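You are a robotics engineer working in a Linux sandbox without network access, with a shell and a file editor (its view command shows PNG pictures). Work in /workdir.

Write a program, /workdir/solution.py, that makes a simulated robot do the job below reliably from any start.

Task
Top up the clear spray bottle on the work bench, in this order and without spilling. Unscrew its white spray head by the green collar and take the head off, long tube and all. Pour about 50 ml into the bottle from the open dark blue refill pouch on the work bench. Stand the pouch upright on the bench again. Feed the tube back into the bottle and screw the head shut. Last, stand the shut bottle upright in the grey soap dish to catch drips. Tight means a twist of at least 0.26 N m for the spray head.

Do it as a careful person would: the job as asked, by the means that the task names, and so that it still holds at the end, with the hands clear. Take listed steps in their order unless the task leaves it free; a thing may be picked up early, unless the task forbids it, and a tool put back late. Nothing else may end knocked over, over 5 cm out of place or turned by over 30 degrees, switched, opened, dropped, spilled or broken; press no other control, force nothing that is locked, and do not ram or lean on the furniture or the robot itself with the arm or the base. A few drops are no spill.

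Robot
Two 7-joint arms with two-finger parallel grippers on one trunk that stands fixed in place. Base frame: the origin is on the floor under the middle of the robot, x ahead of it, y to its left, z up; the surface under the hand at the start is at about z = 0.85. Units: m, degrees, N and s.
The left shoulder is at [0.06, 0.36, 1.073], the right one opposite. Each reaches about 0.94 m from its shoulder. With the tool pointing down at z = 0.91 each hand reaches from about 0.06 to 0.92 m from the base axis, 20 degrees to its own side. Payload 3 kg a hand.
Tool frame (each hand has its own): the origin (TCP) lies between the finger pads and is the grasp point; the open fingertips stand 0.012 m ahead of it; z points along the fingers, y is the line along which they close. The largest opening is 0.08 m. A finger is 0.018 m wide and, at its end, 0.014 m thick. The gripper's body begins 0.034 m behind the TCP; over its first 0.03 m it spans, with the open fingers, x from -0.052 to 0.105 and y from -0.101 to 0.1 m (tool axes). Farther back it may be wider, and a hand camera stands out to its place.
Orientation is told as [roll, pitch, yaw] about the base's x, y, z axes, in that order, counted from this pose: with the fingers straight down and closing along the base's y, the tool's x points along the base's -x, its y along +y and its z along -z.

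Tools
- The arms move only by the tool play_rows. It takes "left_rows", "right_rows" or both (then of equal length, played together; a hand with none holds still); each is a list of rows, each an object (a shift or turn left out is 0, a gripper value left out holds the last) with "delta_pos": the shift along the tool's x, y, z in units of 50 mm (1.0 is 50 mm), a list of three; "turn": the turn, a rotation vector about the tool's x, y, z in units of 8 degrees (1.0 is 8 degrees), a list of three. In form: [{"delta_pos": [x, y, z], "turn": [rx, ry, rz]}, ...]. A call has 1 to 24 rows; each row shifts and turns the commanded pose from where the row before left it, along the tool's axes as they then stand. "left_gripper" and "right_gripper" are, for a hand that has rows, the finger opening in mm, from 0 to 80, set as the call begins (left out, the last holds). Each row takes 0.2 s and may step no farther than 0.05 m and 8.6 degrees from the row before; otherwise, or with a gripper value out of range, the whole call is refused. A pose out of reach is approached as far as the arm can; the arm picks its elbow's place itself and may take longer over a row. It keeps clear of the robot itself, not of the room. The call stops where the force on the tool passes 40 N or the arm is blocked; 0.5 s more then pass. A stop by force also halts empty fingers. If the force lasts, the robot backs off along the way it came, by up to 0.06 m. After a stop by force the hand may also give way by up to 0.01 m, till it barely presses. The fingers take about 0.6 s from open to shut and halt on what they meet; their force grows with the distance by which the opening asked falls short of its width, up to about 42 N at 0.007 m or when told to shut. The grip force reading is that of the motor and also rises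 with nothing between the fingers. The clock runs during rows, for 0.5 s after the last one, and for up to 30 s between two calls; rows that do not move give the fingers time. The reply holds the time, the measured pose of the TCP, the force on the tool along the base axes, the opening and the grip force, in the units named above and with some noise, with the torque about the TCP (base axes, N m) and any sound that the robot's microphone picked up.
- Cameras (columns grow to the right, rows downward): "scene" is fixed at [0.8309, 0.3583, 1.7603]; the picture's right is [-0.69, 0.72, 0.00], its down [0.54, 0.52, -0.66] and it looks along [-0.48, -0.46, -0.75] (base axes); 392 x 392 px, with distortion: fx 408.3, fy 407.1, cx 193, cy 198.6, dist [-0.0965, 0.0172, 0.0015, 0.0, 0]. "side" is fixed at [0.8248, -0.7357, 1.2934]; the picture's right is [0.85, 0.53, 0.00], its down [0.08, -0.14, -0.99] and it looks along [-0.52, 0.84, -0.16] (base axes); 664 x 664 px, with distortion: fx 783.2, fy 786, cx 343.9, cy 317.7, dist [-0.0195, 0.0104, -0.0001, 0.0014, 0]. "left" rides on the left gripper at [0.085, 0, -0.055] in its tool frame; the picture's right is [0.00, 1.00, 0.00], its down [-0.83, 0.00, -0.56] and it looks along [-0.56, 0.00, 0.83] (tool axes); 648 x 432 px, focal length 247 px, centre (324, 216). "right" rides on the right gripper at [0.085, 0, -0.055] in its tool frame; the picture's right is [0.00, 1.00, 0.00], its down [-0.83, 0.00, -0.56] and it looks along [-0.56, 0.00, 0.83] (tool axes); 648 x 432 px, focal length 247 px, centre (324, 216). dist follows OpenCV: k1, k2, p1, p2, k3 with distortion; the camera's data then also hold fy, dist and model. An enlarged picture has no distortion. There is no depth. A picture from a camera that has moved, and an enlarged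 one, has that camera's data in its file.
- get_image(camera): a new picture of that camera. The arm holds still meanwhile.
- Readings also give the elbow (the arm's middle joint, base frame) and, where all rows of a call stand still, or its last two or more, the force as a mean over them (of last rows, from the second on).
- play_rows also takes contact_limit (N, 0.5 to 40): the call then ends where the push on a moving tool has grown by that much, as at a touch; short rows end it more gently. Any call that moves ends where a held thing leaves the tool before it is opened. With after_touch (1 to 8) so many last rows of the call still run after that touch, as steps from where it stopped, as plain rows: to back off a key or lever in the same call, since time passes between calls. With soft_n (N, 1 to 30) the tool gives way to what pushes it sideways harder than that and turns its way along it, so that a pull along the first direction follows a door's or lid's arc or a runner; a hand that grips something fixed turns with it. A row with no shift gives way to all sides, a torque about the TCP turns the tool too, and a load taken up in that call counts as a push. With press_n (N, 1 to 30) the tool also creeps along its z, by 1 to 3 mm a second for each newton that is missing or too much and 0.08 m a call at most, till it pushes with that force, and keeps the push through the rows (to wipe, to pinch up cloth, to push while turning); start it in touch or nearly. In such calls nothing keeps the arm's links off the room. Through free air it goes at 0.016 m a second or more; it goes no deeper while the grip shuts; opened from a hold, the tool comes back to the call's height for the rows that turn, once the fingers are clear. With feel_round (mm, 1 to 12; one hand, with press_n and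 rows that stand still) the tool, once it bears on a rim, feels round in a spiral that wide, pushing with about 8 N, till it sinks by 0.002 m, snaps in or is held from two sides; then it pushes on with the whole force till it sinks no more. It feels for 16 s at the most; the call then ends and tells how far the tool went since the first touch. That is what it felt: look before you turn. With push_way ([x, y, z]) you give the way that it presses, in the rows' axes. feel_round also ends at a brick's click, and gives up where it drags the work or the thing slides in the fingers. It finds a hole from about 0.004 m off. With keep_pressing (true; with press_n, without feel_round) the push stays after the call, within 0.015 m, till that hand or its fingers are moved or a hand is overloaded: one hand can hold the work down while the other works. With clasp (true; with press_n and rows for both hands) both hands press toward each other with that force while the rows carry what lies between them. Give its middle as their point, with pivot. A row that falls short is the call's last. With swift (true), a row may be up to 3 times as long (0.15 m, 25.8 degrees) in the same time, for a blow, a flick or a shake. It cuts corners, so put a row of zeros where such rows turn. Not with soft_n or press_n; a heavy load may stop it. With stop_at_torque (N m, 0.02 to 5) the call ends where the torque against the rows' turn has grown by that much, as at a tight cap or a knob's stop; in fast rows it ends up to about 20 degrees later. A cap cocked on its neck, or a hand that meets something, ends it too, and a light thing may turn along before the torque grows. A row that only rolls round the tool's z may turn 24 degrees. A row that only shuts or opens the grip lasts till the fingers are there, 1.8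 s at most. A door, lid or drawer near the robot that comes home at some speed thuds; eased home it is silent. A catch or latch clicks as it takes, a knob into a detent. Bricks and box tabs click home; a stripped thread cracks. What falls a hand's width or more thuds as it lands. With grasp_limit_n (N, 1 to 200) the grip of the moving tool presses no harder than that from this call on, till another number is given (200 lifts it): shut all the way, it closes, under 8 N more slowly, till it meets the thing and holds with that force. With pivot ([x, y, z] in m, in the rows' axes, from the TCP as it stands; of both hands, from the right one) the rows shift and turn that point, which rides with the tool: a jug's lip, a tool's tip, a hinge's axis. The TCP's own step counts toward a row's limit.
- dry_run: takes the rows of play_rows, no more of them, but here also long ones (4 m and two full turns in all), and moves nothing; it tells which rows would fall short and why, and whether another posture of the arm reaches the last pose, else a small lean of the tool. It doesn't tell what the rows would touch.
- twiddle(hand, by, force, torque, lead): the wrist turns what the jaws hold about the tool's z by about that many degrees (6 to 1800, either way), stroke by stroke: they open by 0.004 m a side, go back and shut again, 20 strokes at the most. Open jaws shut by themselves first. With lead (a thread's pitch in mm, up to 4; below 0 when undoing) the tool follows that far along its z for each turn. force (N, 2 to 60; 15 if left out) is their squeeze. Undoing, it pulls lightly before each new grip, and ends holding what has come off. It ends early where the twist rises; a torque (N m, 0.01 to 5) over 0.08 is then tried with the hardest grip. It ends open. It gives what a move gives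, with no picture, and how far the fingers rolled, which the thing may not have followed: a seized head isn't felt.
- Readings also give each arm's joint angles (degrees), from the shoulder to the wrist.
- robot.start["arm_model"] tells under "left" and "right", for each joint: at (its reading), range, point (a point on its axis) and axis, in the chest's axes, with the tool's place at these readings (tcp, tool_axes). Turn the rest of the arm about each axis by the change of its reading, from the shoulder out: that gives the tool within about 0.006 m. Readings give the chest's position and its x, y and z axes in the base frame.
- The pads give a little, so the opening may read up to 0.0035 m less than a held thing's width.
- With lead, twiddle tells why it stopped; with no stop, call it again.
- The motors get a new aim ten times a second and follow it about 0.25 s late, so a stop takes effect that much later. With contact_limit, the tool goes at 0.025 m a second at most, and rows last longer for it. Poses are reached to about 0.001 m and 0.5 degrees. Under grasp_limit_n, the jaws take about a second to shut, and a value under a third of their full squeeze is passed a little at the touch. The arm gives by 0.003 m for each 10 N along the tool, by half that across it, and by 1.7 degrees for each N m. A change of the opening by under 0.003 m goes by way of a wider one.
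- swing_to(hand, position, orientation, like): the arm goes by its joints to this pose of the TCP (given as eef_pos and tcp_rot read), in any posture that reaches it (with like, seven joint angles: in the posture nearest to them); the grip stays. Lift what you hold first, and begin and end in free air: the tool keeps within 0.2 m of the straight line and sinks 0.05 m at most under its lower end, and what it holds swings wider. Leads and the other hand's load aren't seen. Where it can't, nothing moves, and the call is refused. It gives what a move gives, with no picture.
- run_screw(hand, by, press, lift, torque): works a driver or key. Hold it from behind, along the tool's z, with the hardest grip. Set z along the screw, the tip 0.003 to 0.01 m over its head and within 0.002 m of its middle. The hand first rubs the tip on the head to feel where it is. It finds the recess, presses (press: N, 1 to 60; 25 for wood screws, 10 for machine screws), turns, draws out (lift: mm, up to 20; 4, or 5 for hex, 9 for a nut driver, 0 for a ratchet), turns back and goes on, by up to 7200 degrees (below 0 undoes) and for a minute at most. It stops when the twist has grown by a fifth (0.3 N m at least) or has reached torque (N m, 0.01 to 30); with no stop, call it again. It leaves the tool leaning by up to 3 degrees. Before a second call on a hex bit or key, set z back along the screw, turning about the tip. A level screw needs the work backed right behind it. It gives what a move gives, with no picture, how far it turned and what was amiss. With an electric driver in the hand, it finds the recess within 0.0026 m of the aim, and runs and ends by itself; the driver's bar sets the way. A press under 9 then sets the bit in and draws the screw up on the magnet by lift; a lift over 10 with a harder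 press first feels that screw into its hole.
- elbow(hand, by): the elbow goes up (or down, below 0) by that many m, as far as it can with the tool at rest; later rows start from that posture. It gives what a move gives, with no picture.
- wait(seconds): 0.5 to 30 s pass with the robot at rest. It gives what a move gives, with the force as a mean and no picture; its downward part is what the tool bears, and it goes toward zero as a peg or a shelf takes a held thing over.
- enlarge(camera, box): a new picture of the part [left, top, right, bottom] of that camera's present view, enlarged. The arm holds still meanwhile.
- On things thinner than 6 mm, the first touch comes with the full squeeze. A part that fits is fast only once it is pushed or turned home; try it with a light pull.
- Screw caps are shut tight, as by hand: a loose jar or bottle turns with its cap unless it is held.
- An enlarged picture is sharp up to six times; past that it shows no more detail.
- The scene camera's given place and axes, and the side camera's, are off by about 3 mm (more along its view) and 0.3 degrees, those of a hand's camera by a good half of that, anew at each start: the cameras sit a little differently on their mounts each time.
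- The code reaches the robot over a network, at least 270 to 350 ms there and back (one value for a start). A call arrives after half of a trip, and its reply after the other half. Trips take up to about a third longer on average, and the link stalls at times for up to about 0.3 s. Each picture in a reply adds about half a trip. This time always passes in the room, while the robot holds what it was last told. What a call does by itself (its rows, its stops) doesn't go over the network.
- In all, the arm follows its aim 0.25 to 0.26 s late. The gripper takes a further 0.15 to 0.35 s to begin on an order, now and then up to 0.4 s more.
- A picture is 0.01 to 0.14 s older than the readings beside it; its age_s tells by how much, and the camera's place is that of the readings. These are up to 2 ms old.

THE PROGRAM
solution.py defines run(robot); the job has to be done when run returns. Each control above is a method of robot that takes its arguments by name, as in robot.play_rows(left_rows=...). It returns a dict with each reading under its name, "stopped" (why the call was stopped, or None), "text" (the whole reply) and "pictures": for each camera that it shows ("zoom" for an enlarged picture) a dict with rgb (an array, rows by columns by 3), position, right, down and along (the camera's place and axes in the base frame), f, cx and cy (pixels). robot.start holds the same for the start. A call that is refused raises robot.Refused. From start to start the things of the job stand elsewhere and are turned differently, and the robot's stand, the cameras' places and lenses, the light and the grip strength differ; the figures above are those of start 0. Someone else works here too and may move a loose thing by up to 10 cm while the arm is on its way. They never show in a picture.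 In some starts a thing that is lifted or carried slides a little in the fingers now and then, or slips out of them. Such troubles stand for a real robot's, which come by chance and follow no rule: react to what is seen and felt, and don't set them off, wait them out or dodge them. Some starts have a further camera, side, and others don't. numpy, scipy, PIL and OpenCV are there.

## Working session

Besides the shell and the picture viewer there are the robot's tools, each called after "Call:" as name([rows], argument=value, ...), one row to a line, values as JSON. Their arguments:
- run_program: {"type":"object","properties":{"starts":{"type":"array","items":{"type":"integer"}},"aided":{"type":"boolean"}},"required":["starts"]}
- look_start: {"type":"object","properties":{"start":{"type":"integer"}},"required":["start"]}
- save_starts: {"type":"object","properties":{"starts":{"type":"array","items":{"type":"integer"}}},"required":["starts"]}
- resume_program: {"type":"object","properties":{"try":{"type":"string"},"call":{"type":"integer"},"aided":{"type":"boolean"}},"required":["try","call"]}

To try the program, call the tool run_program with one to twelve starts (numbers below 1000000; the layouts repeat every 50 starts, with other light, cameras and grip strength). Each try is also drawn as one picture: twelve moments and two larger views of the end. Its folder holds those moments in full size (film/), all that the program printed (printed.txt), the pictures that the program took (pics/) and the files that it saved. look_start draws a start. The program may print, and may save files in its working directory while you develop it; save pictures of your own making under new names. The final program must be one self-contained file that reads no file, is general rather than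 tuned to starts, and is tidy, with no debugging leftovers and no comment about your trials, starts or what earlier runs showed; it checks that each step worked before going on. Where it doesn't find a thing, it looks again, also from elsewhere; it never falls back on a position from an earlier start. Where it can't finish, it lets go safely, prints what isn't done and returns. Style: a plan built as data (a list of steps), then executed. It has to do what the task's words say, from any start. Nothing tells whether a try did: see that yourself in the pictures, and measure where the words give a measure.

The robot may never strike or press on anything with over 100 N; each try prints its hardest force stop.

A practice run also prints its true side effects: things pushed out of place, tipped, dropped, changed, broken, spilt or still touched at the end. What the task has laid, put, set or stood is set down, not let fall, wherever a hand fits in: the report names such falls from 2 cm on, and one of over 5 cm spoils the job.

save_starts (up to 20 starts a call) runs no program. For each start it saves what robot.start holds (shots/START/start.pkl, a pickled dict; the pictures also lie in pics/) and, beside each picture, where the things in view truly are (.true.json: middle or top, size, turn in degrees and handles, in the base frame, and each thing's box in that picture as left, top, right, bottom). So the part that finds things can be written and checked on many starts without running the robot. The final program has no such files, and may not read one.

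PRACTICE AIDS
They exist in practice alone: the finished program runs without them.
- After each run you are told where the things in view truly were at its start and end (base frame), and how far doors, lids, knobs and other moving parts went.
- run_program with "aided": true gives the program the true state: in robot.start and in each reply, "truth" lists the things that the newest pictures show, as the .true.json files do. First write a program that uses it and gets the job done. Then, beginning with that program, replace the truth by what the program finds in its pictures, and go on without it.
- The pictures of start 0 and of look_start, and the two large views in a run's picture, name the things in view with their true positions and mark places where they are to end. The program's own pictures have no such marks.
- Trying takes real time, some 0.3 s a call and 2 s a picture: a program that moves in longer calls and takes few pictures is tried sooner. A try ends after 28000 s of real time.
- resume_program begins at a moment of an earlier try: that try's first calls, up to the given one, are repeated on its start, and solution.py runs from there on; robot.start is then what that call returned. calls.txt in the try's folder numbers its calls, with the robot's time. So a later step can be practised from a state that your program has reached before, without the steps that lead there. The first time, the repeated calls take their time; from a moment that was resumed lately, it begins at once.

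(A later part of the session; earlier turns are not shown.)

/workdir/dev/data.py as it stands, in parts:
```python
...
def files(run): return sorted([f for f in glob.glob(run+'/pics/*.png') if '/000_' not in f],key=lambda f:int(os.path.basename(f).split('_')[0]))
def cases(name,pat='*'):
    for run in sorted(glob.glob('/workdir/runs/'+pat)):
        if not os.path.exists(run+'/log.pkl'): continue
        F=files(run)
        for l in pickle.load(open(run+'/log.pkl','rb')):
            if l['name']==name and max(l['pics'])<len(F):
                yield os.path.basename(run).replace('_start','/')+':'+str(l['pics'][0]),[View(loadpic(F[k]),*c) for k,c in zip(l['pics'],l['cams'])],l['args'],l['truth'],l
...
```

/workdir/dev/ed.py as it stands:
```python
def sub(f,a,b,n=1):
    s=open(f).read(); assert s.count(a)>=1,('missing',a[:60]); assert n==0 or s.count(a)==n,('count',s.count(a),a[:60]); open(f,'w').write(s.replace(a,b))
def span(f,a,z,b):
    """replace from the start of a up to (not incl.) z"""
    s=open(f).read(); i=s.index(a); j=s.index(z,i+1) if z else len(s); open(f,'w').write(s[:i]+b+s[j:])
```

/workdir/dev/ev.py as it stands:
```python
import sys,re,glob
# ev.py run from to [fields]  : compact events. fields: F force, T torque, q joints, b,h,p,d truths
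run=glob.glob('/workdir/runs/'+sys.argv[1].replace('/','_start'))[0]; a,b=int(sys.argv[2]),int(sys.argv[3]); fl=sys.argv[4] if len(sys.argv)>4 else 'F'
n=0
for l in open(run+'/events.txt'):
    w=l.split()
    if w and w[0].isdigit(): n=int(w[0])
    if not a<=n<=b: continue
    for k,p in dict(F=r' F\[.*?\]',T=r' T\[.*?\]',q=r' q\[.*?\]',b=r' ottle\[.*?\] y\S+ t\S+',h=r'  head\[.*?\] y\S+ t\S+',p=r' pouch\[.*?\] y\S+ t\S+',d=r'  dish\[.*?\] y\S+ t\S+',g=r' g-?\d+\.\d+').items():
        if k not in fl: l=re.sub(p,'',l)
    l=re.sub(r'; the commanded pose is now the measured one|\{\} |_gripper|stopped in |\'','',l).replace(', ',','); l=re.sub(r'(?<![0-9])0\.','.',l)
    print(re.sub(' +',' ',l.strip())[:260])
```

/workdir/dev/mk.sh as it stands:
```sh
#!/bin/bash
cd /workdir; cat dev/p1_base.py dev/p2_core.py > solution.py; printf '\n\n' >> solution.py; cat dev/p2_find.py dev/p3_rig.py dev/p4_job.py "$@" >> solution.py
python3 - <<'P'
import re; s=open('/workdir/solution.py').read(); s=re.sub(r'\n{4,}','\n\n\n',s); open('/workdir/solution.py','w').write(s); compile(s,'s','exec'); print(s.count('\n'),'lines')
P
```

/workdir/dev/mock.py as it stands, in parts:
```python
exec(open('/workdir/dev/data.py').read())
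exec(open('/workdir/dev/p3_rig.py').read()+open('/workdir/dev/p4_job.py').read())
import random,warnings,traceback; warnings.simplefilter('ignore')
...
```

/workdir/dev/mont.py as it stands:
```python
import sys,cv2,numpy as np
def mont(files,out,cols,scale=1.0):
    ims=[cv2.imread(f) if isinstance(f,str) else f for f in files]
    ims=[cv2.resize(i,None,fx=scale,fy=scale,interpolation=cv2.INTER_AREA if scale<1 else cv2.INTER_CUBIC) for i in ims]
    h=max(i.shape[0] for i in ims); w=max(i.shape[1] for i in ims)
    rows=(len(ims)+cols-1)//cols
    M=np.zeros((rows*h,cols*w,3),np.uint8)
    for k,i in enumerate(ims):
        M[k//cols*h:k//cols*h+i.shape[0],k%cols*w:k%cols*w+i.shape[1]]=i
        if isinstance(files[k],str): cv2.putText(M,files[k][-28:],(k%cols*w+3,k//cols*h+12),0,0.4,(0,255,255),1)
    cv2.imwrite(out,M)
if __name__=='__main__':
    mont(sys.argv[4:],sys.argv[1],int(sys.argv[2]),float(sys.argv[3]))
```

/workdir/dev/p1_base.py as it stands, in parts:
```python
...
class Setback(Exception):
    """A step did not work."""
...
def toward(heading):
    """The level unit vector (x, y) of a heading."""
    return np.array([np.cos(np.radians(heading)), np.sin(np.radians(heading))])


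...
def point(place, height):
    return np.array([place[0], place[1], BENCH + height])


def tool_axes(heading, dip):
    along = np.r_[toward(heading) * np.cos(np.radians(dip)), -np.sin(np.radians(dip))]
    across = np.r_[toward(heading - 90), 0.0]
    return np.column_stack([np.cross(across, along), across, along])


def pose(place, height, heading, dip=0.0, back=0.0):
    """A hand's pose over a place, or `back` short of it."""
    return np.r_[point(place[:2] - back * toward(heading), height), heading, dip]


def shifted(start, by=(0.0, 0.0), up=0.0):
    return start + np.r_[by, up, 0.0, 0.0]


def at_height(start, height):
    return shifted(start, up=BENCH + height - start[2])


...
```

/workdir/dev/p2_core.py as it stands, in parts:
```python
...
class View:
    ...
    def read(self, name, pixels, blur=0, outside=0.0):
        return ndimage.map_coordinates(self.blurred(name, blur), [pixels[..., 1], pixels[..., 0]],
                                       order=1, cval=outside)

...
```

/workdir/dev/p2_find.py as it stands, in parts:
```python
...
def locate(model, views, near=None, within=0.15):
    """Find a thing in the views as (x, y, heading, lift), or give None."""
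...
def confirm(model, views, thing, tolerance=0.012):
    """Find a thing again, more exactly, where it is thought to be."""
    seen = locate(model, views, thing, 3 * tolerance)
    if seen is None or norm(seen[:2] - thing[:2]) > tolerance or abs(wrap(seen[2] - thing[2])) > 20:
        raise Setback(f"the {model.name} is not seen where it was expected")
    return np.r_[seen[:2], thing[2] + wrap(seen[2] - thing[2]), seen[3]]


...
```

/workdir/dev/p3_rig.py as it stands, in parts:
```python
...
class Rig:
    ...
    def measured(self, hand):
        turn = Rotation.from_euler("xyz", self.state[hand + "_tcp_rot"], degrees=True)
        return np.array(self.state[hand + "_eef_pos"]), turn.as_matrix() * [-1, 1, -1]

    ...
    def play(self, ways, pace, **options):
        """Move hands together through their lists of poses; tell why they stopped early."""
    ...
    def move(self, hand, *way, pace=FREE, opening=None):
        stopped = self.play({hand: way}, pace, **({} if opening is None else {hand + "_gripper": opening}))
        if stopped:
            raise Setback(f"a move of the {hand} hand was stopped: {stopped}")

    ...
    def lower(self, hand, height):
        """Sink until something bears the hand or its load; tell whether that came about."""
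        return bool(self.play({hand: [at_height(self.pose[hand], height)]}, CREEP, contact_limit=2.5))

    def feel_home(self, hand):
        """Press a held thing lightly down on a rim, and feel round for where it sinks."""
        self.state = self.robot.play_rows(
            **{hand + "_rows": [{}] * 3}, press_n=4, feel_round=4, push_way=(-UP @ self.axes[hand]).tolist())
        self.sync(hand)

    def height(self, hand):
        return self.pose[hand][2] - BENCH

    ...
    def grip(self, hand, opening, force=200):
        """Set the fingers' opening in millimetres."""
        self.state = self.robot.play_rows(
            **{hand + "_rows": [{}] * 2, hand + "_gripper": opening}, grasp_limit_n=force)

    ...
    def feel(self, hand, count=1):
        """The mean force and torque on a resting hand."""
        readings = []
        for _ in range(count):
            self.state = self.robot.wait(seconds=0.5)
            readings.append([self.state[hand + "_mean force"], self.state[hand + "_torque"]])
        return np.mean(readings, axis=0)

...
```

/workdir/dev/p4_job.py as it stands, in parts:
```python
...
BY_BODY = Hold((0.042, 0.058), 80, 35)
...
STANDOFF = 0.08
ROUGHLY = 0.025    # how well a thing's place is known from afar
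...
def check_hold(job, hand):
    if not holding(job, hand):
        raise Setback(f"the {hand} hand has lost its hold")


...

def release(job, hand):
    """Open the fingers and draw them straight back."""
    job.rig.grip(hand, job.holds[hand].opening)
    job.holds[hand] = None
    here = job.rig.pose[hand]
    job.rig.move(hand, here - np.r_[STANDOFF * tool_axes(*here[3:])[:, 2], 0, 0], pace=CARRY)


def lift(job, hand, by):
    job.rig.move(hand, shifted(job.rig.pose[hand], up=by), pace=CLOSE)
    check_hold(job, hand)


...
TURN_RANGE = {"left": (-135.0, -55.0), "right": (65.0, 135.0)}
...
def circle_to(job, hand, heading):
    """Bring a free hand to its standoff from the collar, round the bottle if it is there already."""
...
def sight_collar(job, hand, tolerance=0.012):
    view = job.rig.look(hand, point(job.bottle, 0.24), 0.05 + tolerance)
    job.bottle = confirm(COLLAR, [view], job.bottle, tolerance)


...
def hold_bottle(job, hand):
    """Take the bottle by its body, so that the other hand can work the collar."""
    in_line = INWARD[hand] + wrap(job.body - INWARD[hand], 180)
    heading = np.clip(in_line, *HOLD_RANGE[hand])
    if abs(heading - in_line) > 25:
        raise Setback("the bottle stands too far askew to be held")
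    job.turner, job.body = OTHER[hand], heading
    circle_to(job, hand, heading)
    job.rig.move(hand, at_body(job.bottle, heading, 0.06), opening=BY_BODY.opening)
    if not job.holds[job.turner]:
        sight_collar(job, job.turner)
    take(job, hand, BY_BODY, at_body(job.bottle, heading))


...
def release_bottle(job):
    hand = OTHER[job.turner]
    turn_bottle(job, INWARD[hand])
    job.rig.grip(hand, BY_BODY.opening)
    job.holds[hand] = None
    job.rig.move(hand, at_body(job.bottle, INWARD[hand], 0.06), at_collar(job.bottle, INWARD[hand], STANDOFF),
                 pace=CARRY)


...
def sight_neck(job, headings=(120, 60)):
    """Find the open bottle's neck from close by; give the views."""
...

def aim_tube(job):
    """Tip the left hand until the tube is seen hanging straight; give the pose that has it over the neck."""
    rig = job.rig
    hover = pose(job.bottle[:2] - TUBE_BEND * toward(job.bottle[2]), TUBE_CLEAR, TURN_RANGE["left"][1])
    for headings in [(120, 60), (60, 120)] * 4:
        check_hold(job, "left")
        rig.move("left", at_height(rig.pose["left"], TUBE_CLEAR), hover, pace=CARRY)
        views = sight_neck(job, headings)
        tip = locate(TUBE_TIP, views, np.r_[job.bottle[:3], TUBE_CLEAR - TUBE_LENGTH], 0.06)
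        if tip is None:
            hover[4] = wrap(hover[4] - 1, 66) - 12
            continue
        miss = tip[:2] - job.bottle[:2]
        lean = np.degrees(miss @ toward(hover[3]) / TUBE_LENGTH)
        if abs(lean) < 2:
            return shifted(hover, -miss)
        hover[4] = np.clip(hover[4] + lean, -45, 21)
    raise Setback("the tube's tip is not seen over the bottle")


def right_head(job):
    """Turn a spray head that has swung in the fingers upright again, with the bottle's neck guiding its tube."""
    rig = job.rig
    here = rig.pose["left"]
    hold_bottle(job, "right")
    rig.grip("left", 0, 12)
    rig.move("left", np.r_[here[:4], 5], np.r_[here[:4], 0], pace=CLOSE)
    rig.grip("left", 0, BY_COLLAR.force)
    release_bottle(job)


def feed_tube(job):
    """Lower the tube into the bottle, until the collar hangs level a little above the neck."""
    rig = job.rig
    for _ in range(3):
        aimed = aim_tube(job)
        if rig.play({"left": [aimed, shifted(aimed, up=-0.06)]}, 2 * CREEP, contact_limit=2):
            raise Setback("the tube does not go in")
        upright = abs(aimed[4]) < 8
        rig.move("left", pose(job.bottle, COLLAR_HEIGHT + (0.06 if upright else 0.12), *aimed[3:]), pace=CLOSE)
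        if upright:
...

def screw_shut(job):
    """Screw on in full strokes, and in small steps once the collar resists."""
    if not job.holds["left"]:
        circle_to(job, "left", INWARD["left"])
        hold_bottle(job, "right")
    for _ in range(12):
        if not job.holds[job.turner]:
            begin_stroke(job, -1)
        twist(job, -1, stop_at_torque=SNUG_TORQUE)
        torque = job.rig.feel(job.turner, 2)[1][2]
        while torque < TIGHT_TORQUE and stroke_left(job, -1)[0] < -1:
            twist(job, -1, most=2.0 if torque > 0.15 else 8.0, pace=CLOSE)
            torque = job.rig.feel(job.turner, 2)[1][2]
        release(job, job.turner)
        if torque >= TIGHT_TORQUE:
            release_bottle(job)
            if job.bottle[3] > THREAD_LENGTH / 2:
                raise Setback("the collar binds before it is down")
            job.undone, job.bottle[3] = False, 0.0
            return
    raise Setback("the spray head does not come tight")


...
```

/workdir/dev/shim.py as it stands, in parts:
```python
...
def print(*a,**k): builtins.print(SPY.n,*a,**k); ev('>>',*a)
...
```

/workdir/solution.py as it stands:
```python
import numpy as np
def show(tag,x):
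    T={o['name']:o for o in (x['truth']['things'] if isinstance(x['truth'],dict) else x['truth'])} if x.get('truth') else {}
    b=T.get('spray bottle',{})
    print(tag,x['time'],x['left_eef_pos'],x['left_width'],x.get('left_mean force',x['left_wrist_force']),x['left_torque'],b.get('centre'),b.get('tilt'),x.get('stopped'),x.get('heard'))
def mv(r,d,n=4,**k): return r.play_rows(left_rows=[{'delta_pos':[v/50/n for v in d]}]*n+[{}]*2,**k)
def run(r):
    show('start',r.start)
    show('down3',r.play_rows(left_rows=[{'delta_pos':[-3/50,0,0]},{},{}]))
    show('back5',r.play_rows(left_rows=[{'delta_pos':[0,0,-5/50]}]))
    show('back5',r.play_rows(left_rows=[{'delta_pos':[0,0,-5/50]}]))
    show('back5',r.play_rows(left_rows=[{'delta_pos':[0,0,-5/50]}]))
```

```bash
cd /workdir/dev; python3 ev.py 027/18 114 121 h | cut -c1-200;  python3 ev.py 027/18 194 304 h | grep -v "SEE neck\|^[0-9]* [0-9.]* R " | cut -c1-200
```

```text
114 251.4 {contact_limit: 10} L [.4475,.0509,1.1129] w.0325 | head[.449,.051,1.034] y-14.0 t1
== take_head_off 114
115 257.1 L [.4442,.0515,1.344] w.0325 | head[.446,.051,1.265] y-14.0 t1
116 261.4 L [.419,.2414,1.3435] w.0325 | head[.419,.24,1.265] y-72.0 t1
117 265.9 L [.4097,.3113,1.1283] w.0325 | head[.409,.31,1.05] y-94.0 t1
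118 268.7 R [.4487,.0328,.9604] w.0495 | head[.409,.31,1.05] y-94.0 t1
119 270.3 {right: 80,grasp_limit_n: 200} R [.4485,.0329,.9604] w.0797 | head[.409,.31,1.05] y-94.0 t1
120 273.3 R [.4472,-.0286,1.0829] w.0797 | head[.447,.353,1.066] y-83.0 t50
== hold_head_aside 120
== park_pouch 120
== sight_neck 120
121 275.7 R [.4871,-.018,1.11] w.0797 | head[.447,.353,1.066] y-83.0 t50
195 419.6 L [.4189,.2412,1.345] w.0324 | head[.438,.293,1.282] y-62.0 t50
196 424.0 L [.4415,.0473,1.3446] w.0324 | head[.408,.091,1.282] y-4.0 t50
SEE tip [50,51] [.4309,.0028,739.8396,.278] .16 NONE err [-17.1,-46.2] 109
201 435.2 L [.4422,.0469,1.3458] w.0324 | head[.417,.078,1.272] y-10.0 t37
SEE tip [52,53] [.4299,.0012,739.8396,.278] .17 NONE err [-18.1,-47.8] 109
206 442.7 L [.4421,.0469,1.3454] w.0324 | head[.427,.063,1.265] y-14.0 t24
SEE tip [54,55] [.4202,-.0151,739.8396,.278] .19 NONE err [-27.8,-64.1] 109
211 450.2 L [.4418,.0473,1.3452] w.0324 | head[.437,.049,1.261] y-17.0 t12
SEE tip [56,57] [.4266,.0656,739.8396,.278] .29 NONE err [-21.4,16.6] 109
216 459.8 L [.4422,.0472,1.3452] w.0324 | head[.4,.102,1.298] y7.0 t64
SEE tip [58,59] [.4304,.0023,739.8396,.278] .17 NONE err [-17.6,-46.7] 109
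221 467.4 L [.4419,.0475,1.3456] w.0324 | head[.407,.092,1.284] y-3.0 t51
SEE tip [60,61] [.4302,.0021,739.8396,.278] .17 NONE err [-17.8,-46.9] 109
226 474.9 L [.4419,.047,1.3456] w.0324 | head[.416,.079,1.273] y-10.0 t38
SEE tip [62,63] [.4206,-.0146,739.8396,.278] .19 NONE err [-27.4,-63.6] 109
231 482.4 L [.4424,.0472,1.3449] w.0324 | head[.427,.065,1.265] y-14.0 t25
SEE tip [64,65] [.4301,.002,739.8396,.278] .17 NONE err [-17.9,-47.0] 109
>> Setback: the tubes tip is not seen over the bottle.
236 489.9 L [.438,.0459,1.3453] w.0324 | head[.422,.063,1.265] y-14.0 t25
237 494.3 L [.4181,.2363,1.3448] w.0324 | head[.433,.281,1.276] y-65.0 t43
238 498.7 L [.4114,.3118,1.1306] w.0321 | head[.449,.35,1.067] y-89.0 t50
239 502.9 {right: 80} R [.3593,-.3614,1.4193] w.0798 | head[.45,.35,1.068] y-89.0 t50
241 505.6 {right: 80} R [.3597,-.1401,1.4198] w.0798 | head[.449,.35,1.068] y-89.0 t50
243 508.0 {right: 80} R [.5009,-.2003,1.4191] w.0798 | head[.449,.35,1.068] y-89.0 t50
SEE bottle [66,67,68] [.4493,.0556,101.6213,.0] .38 err [1.3,6.6] -169
SEE pouch [66,67,68] [.4003,-.4117,78.5513,.0] .52 err [-.7,1.3] 1
SEE dish [66,67,68] [.843,.0989,-5.9999,.0] .65 err [-1.0,-.1] 178
== regain_head 244
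== feed_tube 244
245 516.3 L [.4198,.2424,1.3458] w.032 | head[.441,.292,1.282] y-68.0 t50
246 520.7 L [.4412,.0532,1.3443] w.032 | head[.41,.098,1.281] y-9.0 t51
SEE tip [69,70] [.4303,.0057,739.8396,.278] .14 NONE err [-17.7,-43.3] 109
251 531.1 L [.4411,.0528,1.3451] w.032 | head[.419,.085,1.272] y-16.0 t38
SEE tip [71,72] [.4306,.0031,739.8396,.278] .14 NONE err [-17.4,-45.9] 109
256 538.7 L [.442,.0531,1.3452] w.032 | head[.429,.07,1.265] y-19.0 t24
SEE tip [73,74] [.4294,.0015,739.8396,.278] .18 NONE err [-18.6,-47.5] 109
261 546.4 L [.4417,.0531,1.3445] w.032 | head[.44,.055,1.261] y-21.0 t12
SEE tip [75,76] [.4319,.0752,739.8396,.278] .36 err [-16.1,26.2] 109
266 553.6 L [.4413,.0529,1.3445] w.032 | head[.445,.048,1.261] y-22.0 t6
SEE tip [77,78] [.4436,.0563,739.8396,.278] .5 err [-4.4,7.3] 109
271 560.6 L [.4411,.0531,1.3446] w.032 | head[.444,.048,1.261] y-22.0 t6
SEE tip [79,80] [.4438,.0561,739.8396,.278] .46 err [-4.2,7.1] 109
276 567.6 L [.4411,.0531,1.3446] w.032 | head[.444,.048,1.261] y-22.0 t6
SEE tip [81,82] [.4446,.055,739.8396,.278] .5 err [-3.4,6.0] 109
281 577.8 {contact_limit: 2} L [.4471,.0474,1.2854] w.032 | head[.451,.042,1.202] y-22.0 t5
282 580.6 L [.4499,.0499,1.1997] w.032 | head[.454,.045,1.117] y-22.0 t5
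284 584.9 {right: 80} R [.4494,-.028,.96] w.0798 | head[.453,.045,1.117] y-22.0 t5
285 587.3 {right: 80} R [.4502,.0324,.9593] w.0798 | head[.454,.044,1.117] y-22.0 t5
286 589.4 {right: 0,grasp_limit_n: 35} R [.4502,.0322,.9594] w.0497 | head[.454,.044,1.117] y-22.0 t5
287 591.1 {left: 0,grasp_limit_n: 12} L [.4498,.0495,1.1995] w.0324 | head[.454,.044,1.117] y-22.0 t5
288 595.3 L [.45,.0491,1.1995] w.0329 | head[.451,.05,1.111] y-25.0 t11
289 599.5 L [.4495,.0497,1.199] w.0323 | head[.452,.045,1.107] y-26.0 t7
290 600.7 {left: 0,grasp_limit_n: 200} L [.4493,.0492,1.1991] w.0324 | head[.452,.044,1.107] y-26.0 t6
291 602.3 {right: 80,grasp_limit_n: 200} R [.4502,.0322,.9594] w.0801 | head[.452,.044,1.107] y-26.0 t6
293 608.0 L [.4416,.048,1.345] w.0321 | head[.444,.042,1.253] y-26.0 t6
SEE tip [83,84] [.4402,.0496,739.8396,.278] .46 err [-8.8,.6] 109
298 619.3 {contact_limit: 2} L [.4508,.0467,1.2847] w.0321 | head[.453,.041,1.192] y-26.0 t7
299 623.3 L [.4499,.0494,1.1394] w.0321 | head[.452,.044,1.047] y-26.0 t7
== seat_collar 299
SEE held [85,86] [.4585,.0372,.0,.0513] .35 err [7.5,-6.8] 26
>> Setback: the collar is not seen where it was expected.
304 634.1 L [.4463,.0483,1.3446] w.0321 | head[.448,.043,1.252] y-26.0 t7
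```

```bash
cd /workdir/dev; python3 ev.py 027/18 330 366 Fh | grep -v "SEE neck\|^[0-9]* [0-9.]* R \|SEE pouch\|SEE dish\|: 80}" | cut -c1-220; grep "^347 " ../runs/027_start18/events.txt | cut -c1-700; python3 - <<'E'
exec(open('/workdir/dev/data.py').read())
F=files('/workdir/runs/027_start18'); print(len(F))
mont([F[k] for k in (81,82,85,86,99,100,101,102,103)],'../tmp/a.png',3,0.7)
E
```

```text
330 699.4 {left: 0,grasp_limit_n: 12} L [.4494,.0496,1.1993] F[.2,.4,-.2] w.0318 | head[.456,.042,1.109] y-28.0 t5
331 702.8 L [.4488,.0501,1.1993] F[.5,-.8,.0] w.0318 | head[.453,.045,1.107] y-28.0 t7
332 704.0 {left: 0,grasp_limit_n: 200} L [.4489,.0502,1.1992] F[.3,.1,.9] w.0316 | head[.453,.046,1.107] y-28.0 t7
333 705.7 {right: 80,grasp_limit_n: 200} R [.4503,.0317,.9595] F[.0,-.3,-.2] w.0799 | head[.453,.046,1.107] y-28.0 t7
335 711.3 L [.4425,.0472,1.3447] F[.1,.2,-1.1] w.0315 | head[.446,.043,1.253] y-28.0 t7
SEE tip [94,95] [.4434,.0526,739.8396,.278] .5 err [-4.6,3.6] 109
340 722.5 {contact_limit: 2} L [.4485,.0446,1.2848] F[-.1,-1.2,.0] w.0315 | head[.452,.04,1.193] y-28.0 t7
341 726.5 L [.4501,.0506,1.1386] F[.2,-.3,.7] w.0315 | head[.453,.046,1.047] y-28.0 t7
== seat_collar 341
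SEE held [96,97] [.4596,.0377,.0,.0493] .36 err [6.6,-8.3] 28
>> Setback: the collar is not seen where it was expected.
346 737.4 L [.4452,.049,1.3445] F[.4,.2,-.7] w.0315 | head[.448,.044,1.253] y-28.0 t7
347 741.0 L [.4282,.1884,1.3437] F[.8,.3,.2] w.0 STOP row 14 (left hand): the held thing left the tool {heard: thud} | head[.191,-.188,.925] y-12.0 t109
>> Setback: a move of the left hand was stopped: row 14 (left hand): the held thing left the tool.
348 742.8 {left: 48,grasp_limit_n: 200} L [.4274,.188,1.3442] F[.4,.3,-.4] w.0481 | head[.21,-.229,.877] y-52.0 t96
349 744.8 L [.4366,.2675,1.3439] F[-1.0,-.2,.5] w.0481 | head[.21,-.229,.877] y-52.0 t96
SEE loose [98,99,100,101] [.2369,-.1846,394.1722,.0603] .16 NONE err [26.9,44.4] 86
SEE loose [98,99,100,101,102,103] [.2677,-.1696,347.1975,-.0621] .15 NONE err [57.7,59.4] 39
SEE loose [98,99,100,101,102,103,104,105] [.267,-.1247,102.4084,-.0898] .09 NONE err [57.0,104.3] 154
>> Setback: the bottle,the pouch and the dish are not all seen standing on the bench.
347 741.0 {} L [0.4282, 0.1884, 1.3437] F[0.8, 0.3, 0.2] T[0.0, 0.03, -0.07] w0.0 g28.8 q[51, -43, -41, 136, 66, 74, 80] STOP stopped in row 14 (left hand): the held thing left the tool; the commanded pose is now the measured one {'heard': 'thud'} | ottle[0.448, 0.049, 0.969] y-89.0 t0  head[0.191, -0.188, 0.925] y-12.0 t109 pouch[0.401, -0.413, 0.975] y78.0 t0  dish[0.844, 0.099, 0.862] y176.0 t0
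114
```

View /workdir/tmp/a.png

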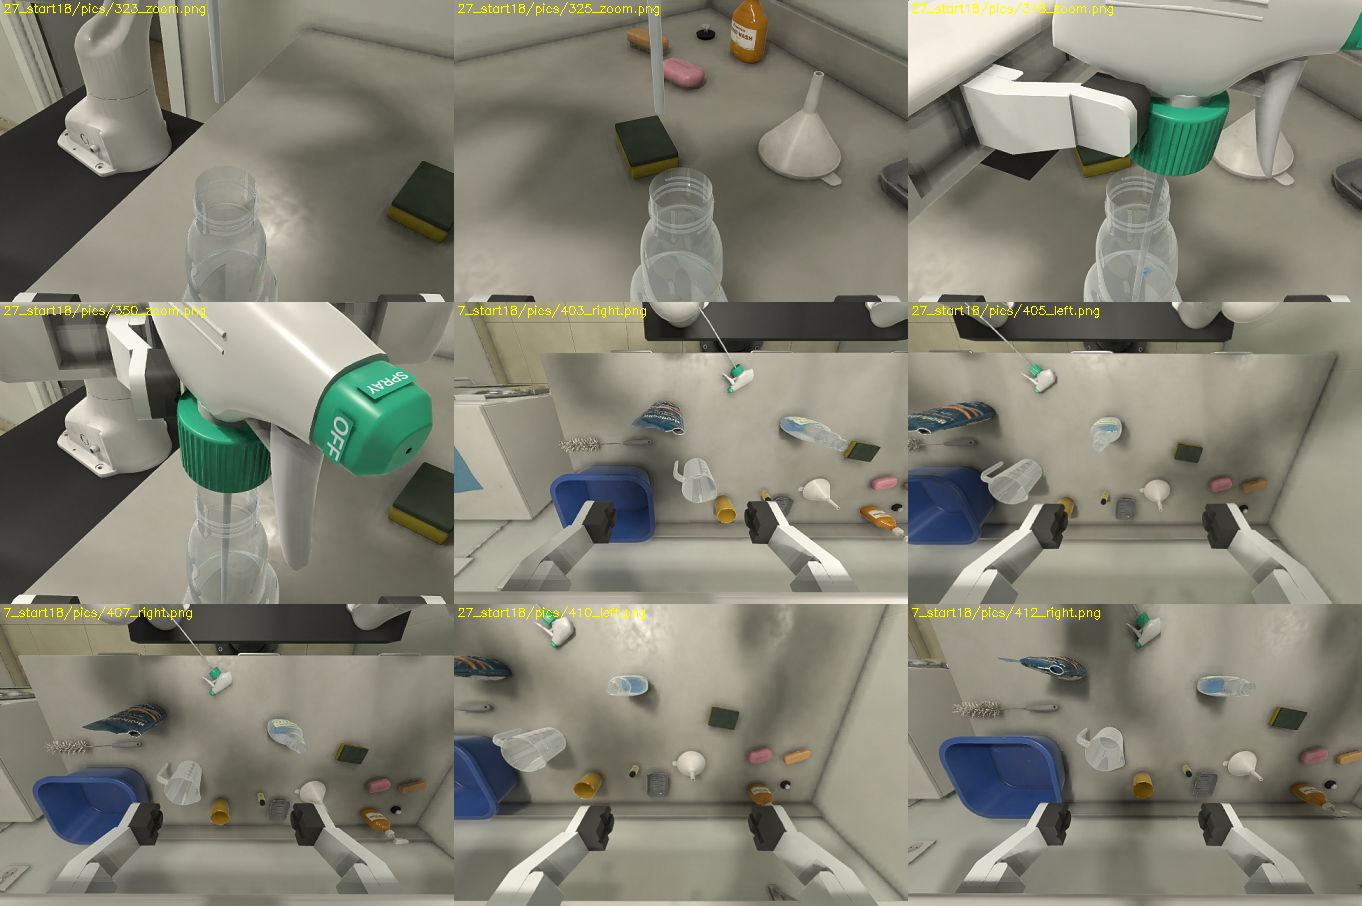

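```bash
cd /workdir/dev; python3 - <<'E'
import re,glob,numpy as np
for run in sorted(glob.glob('/workdir/runs/02[67]*')):
    s=open(run+'/events.txt').read()
    if '== pour' not in s: continue
    s=s.split('== pour')[1].split('== stand_pouch')[0]
    F=np.array([eval(m) for m in re.findall(r'wait L F(\[.*?\])',s)])
    R=np.array([eval(m) for m in re.findall(r'wait L.* R F(\[.*?\])',s)])
    if len(F): print(run[-11:],len(F),F.mean(0).round(2),F.std(0).round(2),R[:2].mean(0).round(1))
E
cat res.py; python3 slides.py '02[0-6]*' | grep -i "head" | cut -c1-200
```

```text
026_start16 20 [ 0.02 -0.07 -0.29] [0.13 0.14 0.14] [-0.2 -0.  -1.4]
026_start24 20 [ 0.04  0.04 -0.27] [0.13 0.17 0.13] [ 0.1  0.  -1.3]
026_start25 20 [-0.02 -0.08 -0.25] [0.14 0.14 0.16] [-0.   0.  -1.3]
026_start32 18 [ 0.04 -0.03 -0.31] [0.17 0.19 0.16] [-0.   0.1 -1.3]
026_start34 20 [-0.01  0.01 -0.23] [0.14 0.18 0.14] [ 0.  -0.1 -1.4]
026_start35 18 [-0.06  0.01 -0.26] [0.17 0.12 0.17] [ 0.1  0.1 -1.4]
026_start36 20 [ 0.03  0.03 -0.21] [0.15 0.19 0.12] [ 0.2 -0.1 -1.2]
026_start38 20 [ 0.04  0.01 -0.26] [0.2  0.16 0.2 ] [ 0.2  0.  -1.3]
026_start39 20 [ 0.01  0.06 -0.26] [0.14 0.19 0.15] [-0.1 -0.2 -1.3]
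/026_start5 20 [-0.05  0.04 -0.33] [0.23 0.13 0.17] [ 0.   0.1 -1.4]
/026_start7 20 [ 0.03  0.   -0.32] [0.12 0.14 0.18] [-0.   0.  -1.5]
027_start12 20 [-0.04 -0.01 -0.32] [0.15 0.12 0.13] [ 0.2 -0.  -1.2]
027_start16 18 [-0.07 -0.01 -0.27] [0.14 0.09 0.19] [-0.  -0.1 -1.3]
027_start18 18 [ 0.   -0.04 -0.2 ] [0.16 0.16 0.18] [ 0.1 -0.  -1.6]
027_start23 20 [ 0.01 -0.01 -0.21] [0.21 0.2  0.14] [ 0.   0.2 -1.4]
027_start24 20 [ 0.03  0.01 -0.26] [0.13 0.13 0.15] [ 0.   0.2 -1.3]
027_start33 20 [-0.04 -0.03 -0.25] [0.2  0.11 0.16] [ 0.  -0.2 -1.5]
027_start35 20 [-0.04  0.03 -0.28] [0.17 0.15 0.12] [-0.  -0.1 -1.5]
027_start37 20 [ 0.04  0.02 -0.22] [0.16 0.12 0.15] [-0.  -0.1 -1.3]
027_start39 20 [-0.02 -0.01 -0.24] [0.13 0.19 0.13] [ 0.1  0.  -1.4]
/027_start6 18 [ 0.03  0.04 -0.23] [0.17 0.18 0.1 ] [-0.1 -0.  -1.3]
/027_start9 20 [-0.01 -0.02 -0.3 ] [0.14 0.15 0.15] [ 0.1 -0.2 -1.4]
# res.py run call [experiment.py] : build a solution.py that resumes with the saved job state
import sys,base64,subprocess,re
run='/workdir/runs/'+sys.argv[1].replace('/','_start'); n=int(sys.argv[2])
blob=base64.b64encode(__import__('zlib').compress(open(f'{run}/job_{n}.pkl','rb').read())).decode()
steps=re.findall(r'== (\w+) (\d+)',open(run+'/events.txt').read()); step=[s for s,k in steps if int(k)==n][-1]
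code=f'''
import base64,zlib
ST=pickle.loads(zlib.decompress(base64.b64decode("{blob}")))
def restore(robot):
    global SPY
    SPY=Spy(robot); SPY.n={n}
    rig=Rig.__new__(Rig); rig.robot=SPY; rig.state=SPY.wait(seconds=0.5); rig.pose=ST['pose']; rig.axes=ST['axes']; rig.camera={{}}
    for h in HANDS:
        c=rig.camera[h]=Camera(SPY.get_image(camera=h)['pictures'][h],*rig.measured(h)); c.balance,c.offset=ST['cams'][h]; PIC[0]+=1
    job=Job.__new__(Job); job.__dict__.update(ST); job.rig=rig; job.views=[]; job.room=Room.__new__(Room); job.room.__dict__.update(ST['room'])
    job.holds={{h:v and [k for k in (BY_COLLAR,BY_BODY,BY_SEAL) if k.opening==v][0] for h,v in ST['holds'].items()}}
    return job
'''
extra=open(sys.argv[3]).read() if len(sys.argv)>3 else ''
code+=extra
if 'def run' not in extra: code+=f'''
def run(robot):
    global Job
    job=restore(robot); Job=lambda r:job
    k=[i for i,(n,fs) in enumerate(PLAN) if "{step}" in [f.name for f in fs]][0]; del PLAN[:k]
    fs=PLAN[0][1]; j=[f.name for f in fs].index("{step}")
    def once(f):
        def g(job):
            if g.done: f(job)
            g.done=True
        g.done=False; return g
    fs[:j]=map(once,fs[:j]); _run(SPY)
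'''
open('/workdir/tmp/res_tail.py','w').write(code); subprocess.run(['/workdir/dev/mk.sh','dev/shim.py','tmp/res_tail.py']); print(step)
020_start12: 380:head MOVED [ 52.  29. -80.] -26deg; 
022_start12: 152:ottle MOVED [ 13. -16.  -3.] -1deg; 152:head MOVED [ 17. -21.  -3.] 0deg; 170R:pouch slid 15 t0; 
023_start12: 156L:head slid 5 t0; 161L:head slid 5 t1; 
024_start10: 52:ottle MOVED [ 2. 12.  0.] 3deg; 52:head MOVED [ 1. 12.  0.] 3deg; 
024_start18: 131:head MOVED [11. 11.  2.] 4deg; 133:head MOVED [23. 23. 15.] 5deg; 
/024_start4: 193L:head slid 12 t1; 
/024_start6: 33L:head slid 10 t4; 36:ottle MOVED [ 1. 10. -2.] 1deg; 36:head MOVED [ 1. 12. -2.] 1deg; 
025_start21: 30R:pouch slid 12 t0; 47L:head slid 11 t5; 51:ottle MOVED [ 1. 23. -2.] 0deg; 51:head MOVED [ 1. 25. -2.] 0deg; 
/025_start9: 112R:ottle slid 5 t0; 125R:pouch slid 20 t0; 343L:head slid 12 t0; 
026_start24: 352L:head slid 12 t3; 
026_start25: 326:head MOVED [-1.  1. 81.] 0deg; 327:head MOVED [-121.  -39.  101.] 35deg; 
026_start33: 135R:pouch slid 13 t0; 197:head MOVED [  8.   2. -16.] -11deg; 
026_start35: 15R:pouch slid 11 t0; 205:head MOVED [  3.  -3. -15.] -22deg; 209:ottle MOVED [ 5. -7.  0.] 1deg; 209:head MOVED [ 6. -9.  1.] 3deg; 
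```

```bash
cd /workdir/dev; python3 - <<'E'
from ed import *
F='p4_job.py'
span(F,"def release(job","def lift(",'''def let_go(job, hand):
    """Open the fingers. A thing whose weight is still felt clings to a pad, and is wiped off on its support."""
    rig, here = job.rig, job.rig.pose[hand]
    rig.grip(hand, job.holds[hand].opening)
    for _ in range(3):
        rig.move(hand, shifted(here, up=0.003), pace=CLOSE)
        if rig.feel(hand)[0][2] > -0.45:
            job.holds[hand] = None
            return
        rig.move(hand, shifted(here, up=-0.004), pace=CLOSE)
    raise Setback(f"the {hand} hand does not get rid of its load")


def release(job, hand):
    """Let go, and draw the fingers straight back."""
    here = job.rig.pose[hand]
    let_go(job, hand)
    job.rig.move(hand, here - np.r_[STANDOFF * tool_axes(*here[3:])[:, 2], 0, 0], pace=CARRY)


''')
sub(F,'''    job.rig.grip(hand, BY_BODY.opening)
    job.holds[hand] = None
    job.rig.move(hand, at_body''','''    let_go(job, hand)
    job.rig.move(hand, at_body''')
sub(F,"        sight_collar(job, job.turner)\n","        sight_collar(job, job.turner, ROUGHLY)\n")
span(F,"def aim_tube","def screw_shut",'''def aim_tube(job):
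    """Tip the left hand until the tube is seen hanging straight; give the pose that has it over the neck."""
    rig = job.rig
    hover = pose(job.bottle[:2] - TUBE_BEND * toward(job.bottle[2]), TUBE_CLEAR, TURN_RANGE["left"][1])
    dips_to_try = iter((-12, -24, -35, -45, 10, 20))
    for headings in [(120, 60), (60, 120)] * 5:
        check_hold(job, "left")
        rig.move("left", at_height(rig.pose["left"], TUBE_CLEAR), hover, pace=CARRY)
        views = sight_neck(job, headings)
        tip = locate(TUBE_TIP, views, np.r_[job.bottle[:3], TUBE_CLEAR - TUBE_LENGTH], 0.06)
        if tip is None:
            hover[4] = next(dips_to_try, 0)
            continue
        miss = tip[:2] - job.bottle[:2]
        straight = np.clip(hover[4] + np.degrees(miss @ toward(hover[3]) / TUBE_LENGTH), -45, 20)
        if abs(straight - hover[4]) < 2:
            return shifted(hover, -miss)
        hover[4] = straight
    raise Setback("the tube's tip is not seen over the bottle")


def right_head(job):
    """Turn a spray head that has swung in the fingers upright again, with the bottle's neck guiding its tube."""
    rig = job.rig
    here = rig.pose["left"]
    hold_bottle(job, "right")
    rig.grip("left", 0, 12)
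    rig.move("left", np.r_[here[:4], 3], np.r_[here[:4], 0], pace=CLOSE)
    release_bottle(job)
    check_hold(job, "left")


def feed_tube(job):
    """Lower the tube into the bottle, until the collar hangs level a little above the neck."""
    rig = job.rig
    aimed = aim_tube(job)
    if rig.play({"left": [aimed, shifted(aimed, up=-0.06)]}, 2 * CREEP, contact_limit=2):
        raise Setback("the tube does not go in")
    if abs(aimed[4]) > 8:
        rig.move("left", pose(job.bottle, COLLAR_HEIGHT + 0.12, *aimed[3:]), pace=CLOSE)
        right_head(job)
    rig.move("left", pose(job.bottle, COLLAR_HEIGHT + 0.06, *rig.pose["left"][3:]), pace=CLOSE)


def seat_collar(job):
    """Centre the collar over the neck by sight, steady the bottle, and feel the collar home."""
    rig = job.rig
    views = sight_neck(job, (60, 120))
    tool = rig.measured("left")[0] - point((0, 0), COLLAR_HEIGHT)
    collar = confirm(HELD_COLLAR, views, np.r_[tool[:2], 0, tool[2]], ROUGHLY)
    offset = tool - collar[[0, 1, 3]]
    seated = COLLAR_HEIGHT + THREAD_LENGTH + offset[2]
    above = pose(job.bottle[:2] + offset[:2], seated + 0.024, *rig.pose["left"][3:])
    hold_bottle(job, "right")
    for _ in range(5):
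        rig.move("left", above, pace=2 * CREEP)
        if not rig.lower("left", seated - 0.008):
            break
        if rig.height("left") > seated + 0.008:
            rig.feel_home("left")
        check_hold(job, "left")
        if rig.height("left") < seated + 0.008:
            job.head_off, job.bottle[3] = False, THREAD_LENGTH
            if norm(offset) > 0.008:
                release(job, "left")
            return
    raise Setback("the collar does not sit on the neck")


''')
sub(F,'''    if not job.holds["left"]:
        circle_to(job, "left", INWARD["left"])''','''    if not job.holds["right"]:
        circle_to(job, "left", INWARD["left"])''')
E
cat > t_w2.py <<'E'
exec(open('/workdir/dev/data.py').read())
for n,V,a,T,l in cases('held','02[4-7]*'):
    r0=locate(HELD_COLLAR,V,*a); locate(HELD_COLLAR,V,a[0],0.075); r,s=locate.last
    print(n,'%.2f'%s,(1000*(r-a[0]))[[0,1,3]].round(0),'' if r0 is not None and norm(r-r0)<0.001 else 'DIFF',end=' | ')
E
python3 t_w2.py; python3 res.py 027/18 194
```

```text
024/10:55 0.42 [-0. -1.  1.]  | 024/11:55 0.43 [ 1. -1.  3.]  | 024/12:49 0.41 [ 1. -1.  2.]  | 024/13:49 0.44 [ 2. -2.  2.]  | 024/14:52 0.41 [-1.  1.  4.]  | 024/15:52 0.44 [-1.  1.  3.]  | 024/18:74 0.44 [ 4. -4.  1.]  | 024/3:49 0.41 [-2.  3.  1.]  | 024/4:52 0.45 [  0.   1. -10.]  | 024/6:52 0.45 [-1.  1.  2.]  | 024/8:52 0.44 [-1.  1.  2.]  | 024/9:52 0.42 [ 2. -3.  3.]  | 025/17:55 0.42 [ 1. -1.  3.]  | 025/19:51 0.41 [-1.  1.  1.]  | 025/21:55 0.45 [-2.  2.  2.]  | 025/22:57 0.45 [ 2. -3.  1.]  | 025/26:52 0.45 [ 1. -0.  2.]  | 025/27:52 0.39 [ 0. -1.  3.]  | 025/28:50 0.44 [0. 1. 4.]  | 025/29:52 0.43 [-2.  0.  2.]  | 025/30:65 0.39 [-2.  2.  2.]  | 025/31:54 0.38 [ 1. -1.  5.]  | 025/9:60 0.44 [ 3. -4.  2.]  | 026/16:55 0.41 [-3.  4.  4.]  |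 026/24:52 0.44 [1. 1. 4.]  | 026/25:56 0.44 [-3.  3.  2.]  | 026/25:62 0.43 [-2.  3.  2.]  | 026/25:68 0.43 [-2.  2.  3.]  | 026/25:74 0.46 [-3.  3.  3.]  | 026/25:80 0.45 [-3.  3.  3.]  | 026/25:86 0.42 [-3.  3.  3.]  | 026/32:49 0.38 [-2.  1.  3.]  | 026/34:52 0.44 [-2.  1.  5.]  | 026/35:49 0.45 [-4.  6.  7.]  | 026/36:52 0.46 [-1.  2.  5.]  | 026/38:52 0.43 [-2.  1.  2.]  | 026/39:52 0.43 [-2.  3.  6.]  | 026/5:55 0.42 [-1.  0.  3.]  | 026/7:54 0.47 [-4.  4.  4.]  | 027/12:52 0.42 [ 1. -2.  2.]  | 027/16:52 0.42 [ 0. -1.  2.]  | 027/18:85 0.35 [  9. -13.  -9.]  | 027/18:96 0.36 [ 10. -13. -11.]  | 027/23:52 0.38 [ 3. -5.  0.]  | 027/24:52 0.40 [ 2. -2.  4.]  | 027/33:55 0.42 [ 0. -0.  2.]  | 027/35:59 0.42 [-1.  1.  3.]  | 027/37:52 0.39 [ 2. -2.  3.]  | 027/39:52 0.39 [ 1. -1.  4.]  | 027/6:49 0.43 [-1.  2.  3.]  | 027/9:52 0.41 [-0.  0.  3.]  | 1477 lines
feed_tube
```

Call:
resume_program(try="027_start18", call=194, aided=true)

```text
start 18: the program ran to its end; ended at 820 s after 236 calls; force stops 0; side effects: none; picture: runs/030_start18/film.png
truly, at the start (base frame, m): spray bottle middle [0.43, 0.061, 0.969], turned -90.0 degrees; open refill pouch middle [0.364, -0.114, 0.975], turned 14.0 degrees; bench top top [0.585, -0.02, 0.85], turned -90.0 degrees; soap dish middle [0.844, 0.099, 0.862], turned 176.0 degrees; spray head middle [0.43, 0.06, 0.999], turned -90.0 degrees; spray nozzle middle [0.43, 0.013, 1.12], turned to 90.0 degrees (shut 0.0, open 90.0); trigger middle [0.43, 0.027, 1.088], turned to -0.0 degrees (shut 0.0, open 19.0); lid middle [0.87, -0.19, 1.39], turned -80.0 degrees; clay mask jar middle [0.87, -0.19, 1.367], turned -80.0 degrees; mouthwash bottle middle [0.87, -0.06, 1.448], turned -89.0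 degrees; junior shampoo bottle middle [0.87, 0.17, 1.439], turned -80.0 degrees
truly, at the end (base frame, m): spray bottle middle [0.845, 0.099, 0.978], turned -1.0 degrees; open refill pouch middle [0.401, -0.413, 0.975], turned 78.0 degrees; bench top top [0.585, -0.02, 0.85], turned -90.0 degrees; soap dish middle [0.844, 0.099, 0.862], turned 176.0 degrees
truly, parts that move: spray nozzle turns from 0 (shut) to 90 (open) degrees: 90 at the start, 90 to 90 on the way, 90 at the end; trigger turns from 0 (shut) to 19 (open) degrees: -0 at the start, -0 to -0 on the way, -0 at the end; shower gel bottle flip lid turns from 0 (shut) to 150 (open) degrees: -0 at the start, -0 to -0 on the way, -0 at the end; junior shampoo bottle flip lid turns from 0 (shut) to 150 (open) degrees: -0 at the start, -0 to -0 on the way, -0 at the end; middle bench drawer slides from 0 (shut) to 340 (open) mm: 0 at the start, 0 to 0 on the way, 0 at the end; soap dispenser pump slides from 0 (shut) to 13 (open) mm: -0 at the start, -0 to -0 on the way, -0 at the end
430 Done: poured about 49 ml.
```

```bash
cd /workdir/dev; python3 ev.py 030/18 194 272 Fh | grep -v "SEE neck\|^[0-9]* [0-9.]* R " | sed 's/: the force on the tool changed.*got//' | cut -c1-200
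```

```text
195 wait L F[.15,-.06,-.18] R F[.08,-.17,-.01]
== feed_tube 197
198 421.7 L [.4185,.2416,1.3449] F[-.4,-.2,-.2] w.0326 | head[.438,.294,1.282] y-62.0 t50
199 426.1 L [.4425,.0478,1.3455] F[.3,-.4,.9] w.0326 | head[.408,.092,1.283] y-4.0 t50
SEE tip [2,3] [.4298,.001,739.8396,.278] .18 NONE err [-18.2,-48.0] 109
204 437.1 L [.4417,.0472,1.3453] F[-.7,-.8,-.2] w.0326 | head[.416,.079,1.272] y-10.0 t38
SEE tip [4,5] [.4298,.001,739.8396,.278] .18 NONE err [-18.2,-48.0] 109
209 444.6 L [.4423,.0474,1.3456] F[-.1,-.1,-1.1] w.0326 | head[.425,.066,1.266] y-14.0 t26
SEE tip [6,7] [.4295,.0014,739.8396,.278] .16 NONE err [-18.5,-47.6] 109
214 451.9 L [.4419,.047,1.3449] F[.7,.1,-.9] w.0326 | head[.435,.053,1.262] y-16.0 t15
SEE tip [8,9] [.4189,.077,739.8396,.278] .25 NONE err [-29.1,28.0] 109
219 459.2 L [.4418,.0469,1.3453] F[-.4,.3,.1] w.0326 | head[.443,.041,1.262] y-17.0 t6
SEE tip [10,11] [.4393,.0463,739.8396,.278] .44 err [-8.7,-2.7] 109
224 469.6 {contact_limit: 2} L [.4522,.0509,1.2846] F[.4,.4,.2] w.0326 | head[.453,.045,1.201] y-17.0 t6
225 472.4 L [.4492,.0498,1.1997] F[.5,.8,-1.0] w.0326 | head[.45,.044,1.116] y-17.0 t6
227 476.8 {right: 80} R [.4507,-.0277,.9593] F[-.1,-1.2,-.1] w.0802 | head[.45,.044,1.116] y-17.0 t6
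228 479.2 {right: 80} R [.4503,.0317,.9595] F[-.6,.6,.0] w.0802 | head[.45,.044,1.116] y-17.0 t6
229 481.5 {right: 0,grasp_limit_n: 35} R [.4503,.0315,.9596] F[.6,.4,.4] w.0498 | head[.45,.044,1.116] y-17.0 t6
230 482.7 {left: 0,grasp_limit_n: 12} L [.4493,.0501,1.1995] F[-.5,-.1,-.8] w.0331 | head[.45,.044,1.116] y-17.0 t6
231 486.8 L [.4499,.0506,1.1989] F[1.4,.0,-.8] w.0331 | head[.448,.05,1.111] y-19.0 t9
232 490.8 L [.449,.0495,1.1987] F[1.3,.1,-1.1] w.0335 | head[.446,.047,1.107] y-19.0 t9
233 492.4 {right: 80,grasp_limit_n: 200} R [.4505,.0318,.9596] F[-.1,.6,-.2] w.0796 | head[.446,.046,1.108] y-19.0 t9
235 wait L F[.04,.08,-.29] R F[-.05,-.31,-.1]
237 500.5 L [.4495,.0503,1.1385] F[-.7,.0,-.7] w.0331 | head[.446,.046,1.047] y-19.0 t9
== seat_collar 237
SEE held [12,13] [.457,.0398,.0,.0504] .4 err [11.0,-7.2] 20
243 511.3 {right: 80} R [.4498,-.027,.9591] F[-.6,.0,-.1] w.0796 | head[.446,.046,1.048] y-20.0 t9
244 513.7 {right: 80} R [.4494,.0319,.9603] F[.9,-.3,-.3] w.0796 | head[.446,.046,1.048] y-20.0 t9
245 515.8 {right: 0,grasp_limit_n: 35} R [.4495,.0317,.9603] F[1.0,-.8,.1] w.0496 | head[.446,.046,1.048] y-20.0 t9
246 518.4 L [.4416,.0604,1.1167] F[2.4,.3,-.2] w.033 | head[.439,.056,1.025] y-20.0 t8
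247 520.2 {contact_limit: 2.5} L [.4422,.0597,1.1138] F[1.3,.0,.2] w.033 STOP row 5 (left hand) | head[.44,.056,1.022] y-20.0 t8
248 527.2 {press_n: 4,feel_round: 4,push_way: [-.9999756307053946,-.0005234460087842896,-.006961608982396422]} L [.4446,.0591,1.0973] F[.5,.7,.5] w.033 STOP row 3 (left hand): it sank and bears again,
249 528.8 {left: 48,grasp_limit_n: 200} L [.4446,.059,1.0973] F[.4,.2,.5] w.0479 | head[.45,.05,1.004] y-14.0 t0
250 530.2 L [.4447,.0589,1.1002] F[.4,.2,-.5] w.048 | head[.45,.05,1.004] y-15.0 t1
251 wait L F[-.23,-.81,-1.03] R F[.04,.68,.42]
252 532.9 L [.4445,.0587,1.0935] F[.7,-.5,.0] w.0477 | head[.45,.05,1.004] y-15.0 t1
253 534.3 L [.4446,.059,1.1002] F[.6,.4,-.2] w.0477 | head[.45,.05,1.004] y-16.0 t1
254 wait L F[-.4,.09,.12] R F[.19,.15,-.28]
255 537.6 L [.3978,.1246,1.0979] F[-.5,.1,.3] w.0479 | head[.45,.05,1.004] y-23.0 t1
== screw_shut 255
257 541.9 L [.404,.1156,1.083] F[-1.1,.0,-.2] w.0479 | head[.449,.049,1.003] y-53.0 t0
SEE collar [14] [.448,.0484,709.5395,.004] .51 err [-2.0,-.6] 43
259 545.2 {left: 48} L [.4478,.0485,1.0831] F[1.0,-.1,-.4] w.0479 | head[.45,.049,1.003] y-53.0 t0
260 547.3 {left: 0,grasp_limit_n: 200} L [.4481,.0484,1.0834] F[1.3,.1,.5] w.0319 | head[.449,.049,1.004] y-53.0 t1
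261 553.1 {stop_at_torque: .18} L [.4485,.0494,1.0825] F[.5,2.2,-.6] w.0319 R [.4504,.0316,.9604] F[.1,-2.2,1.3] w.0496 | head[.448,.049,1.003] y-133.0 t0
262 wait L F[.28,2.0,.04] R F[-.23,-2.05,1.51]
263 wait L F[.23,2.1,.0] R F[-.64,-2.31,1.18]
264 557.4 {left: 48,grasp_limit_n: 200} L [.4481,.0488,1.0834] F[-.7,-.3,-.7] w.0481 | head[.448,.05,1.002] y-133.0 t0
265 558.9 L [.448,.049,1.0865] F[.5,.1,.5] w.0481 | head[.448,.05,1.002] y-133.0 t0
266 wait L F[.09,.04,-.15] R F[.09,-.05,.16]
267 562.2 L [.5045,.1048,1.083] F[-.1,.3,-.1] w.0481 | head[.448,.05,1.002] y-133.0 t0
269 567.6 L [.4119,.1196,1.0826] F[.1,-.1,.7] w.0481 | head[.449,.049,1.002] y-151.0 t0
SEE collar [15] [.4481,.0489,612.0395,.003] .5 err [-.9,-.1] 43
271 570.9 {left: 48} L [.4481,.0492,1.0825] F[-.1,1.8,.5] w.0478 | head[.449,.048,1.003] y-125.0 t1
272 573.0 {left: 0,grasp_limit_n: 200} L [.4482,.049,1.0828] F[.5,.1,-.3] w.0325 | head[.449,.048,1.003] y-123.0 t1
```

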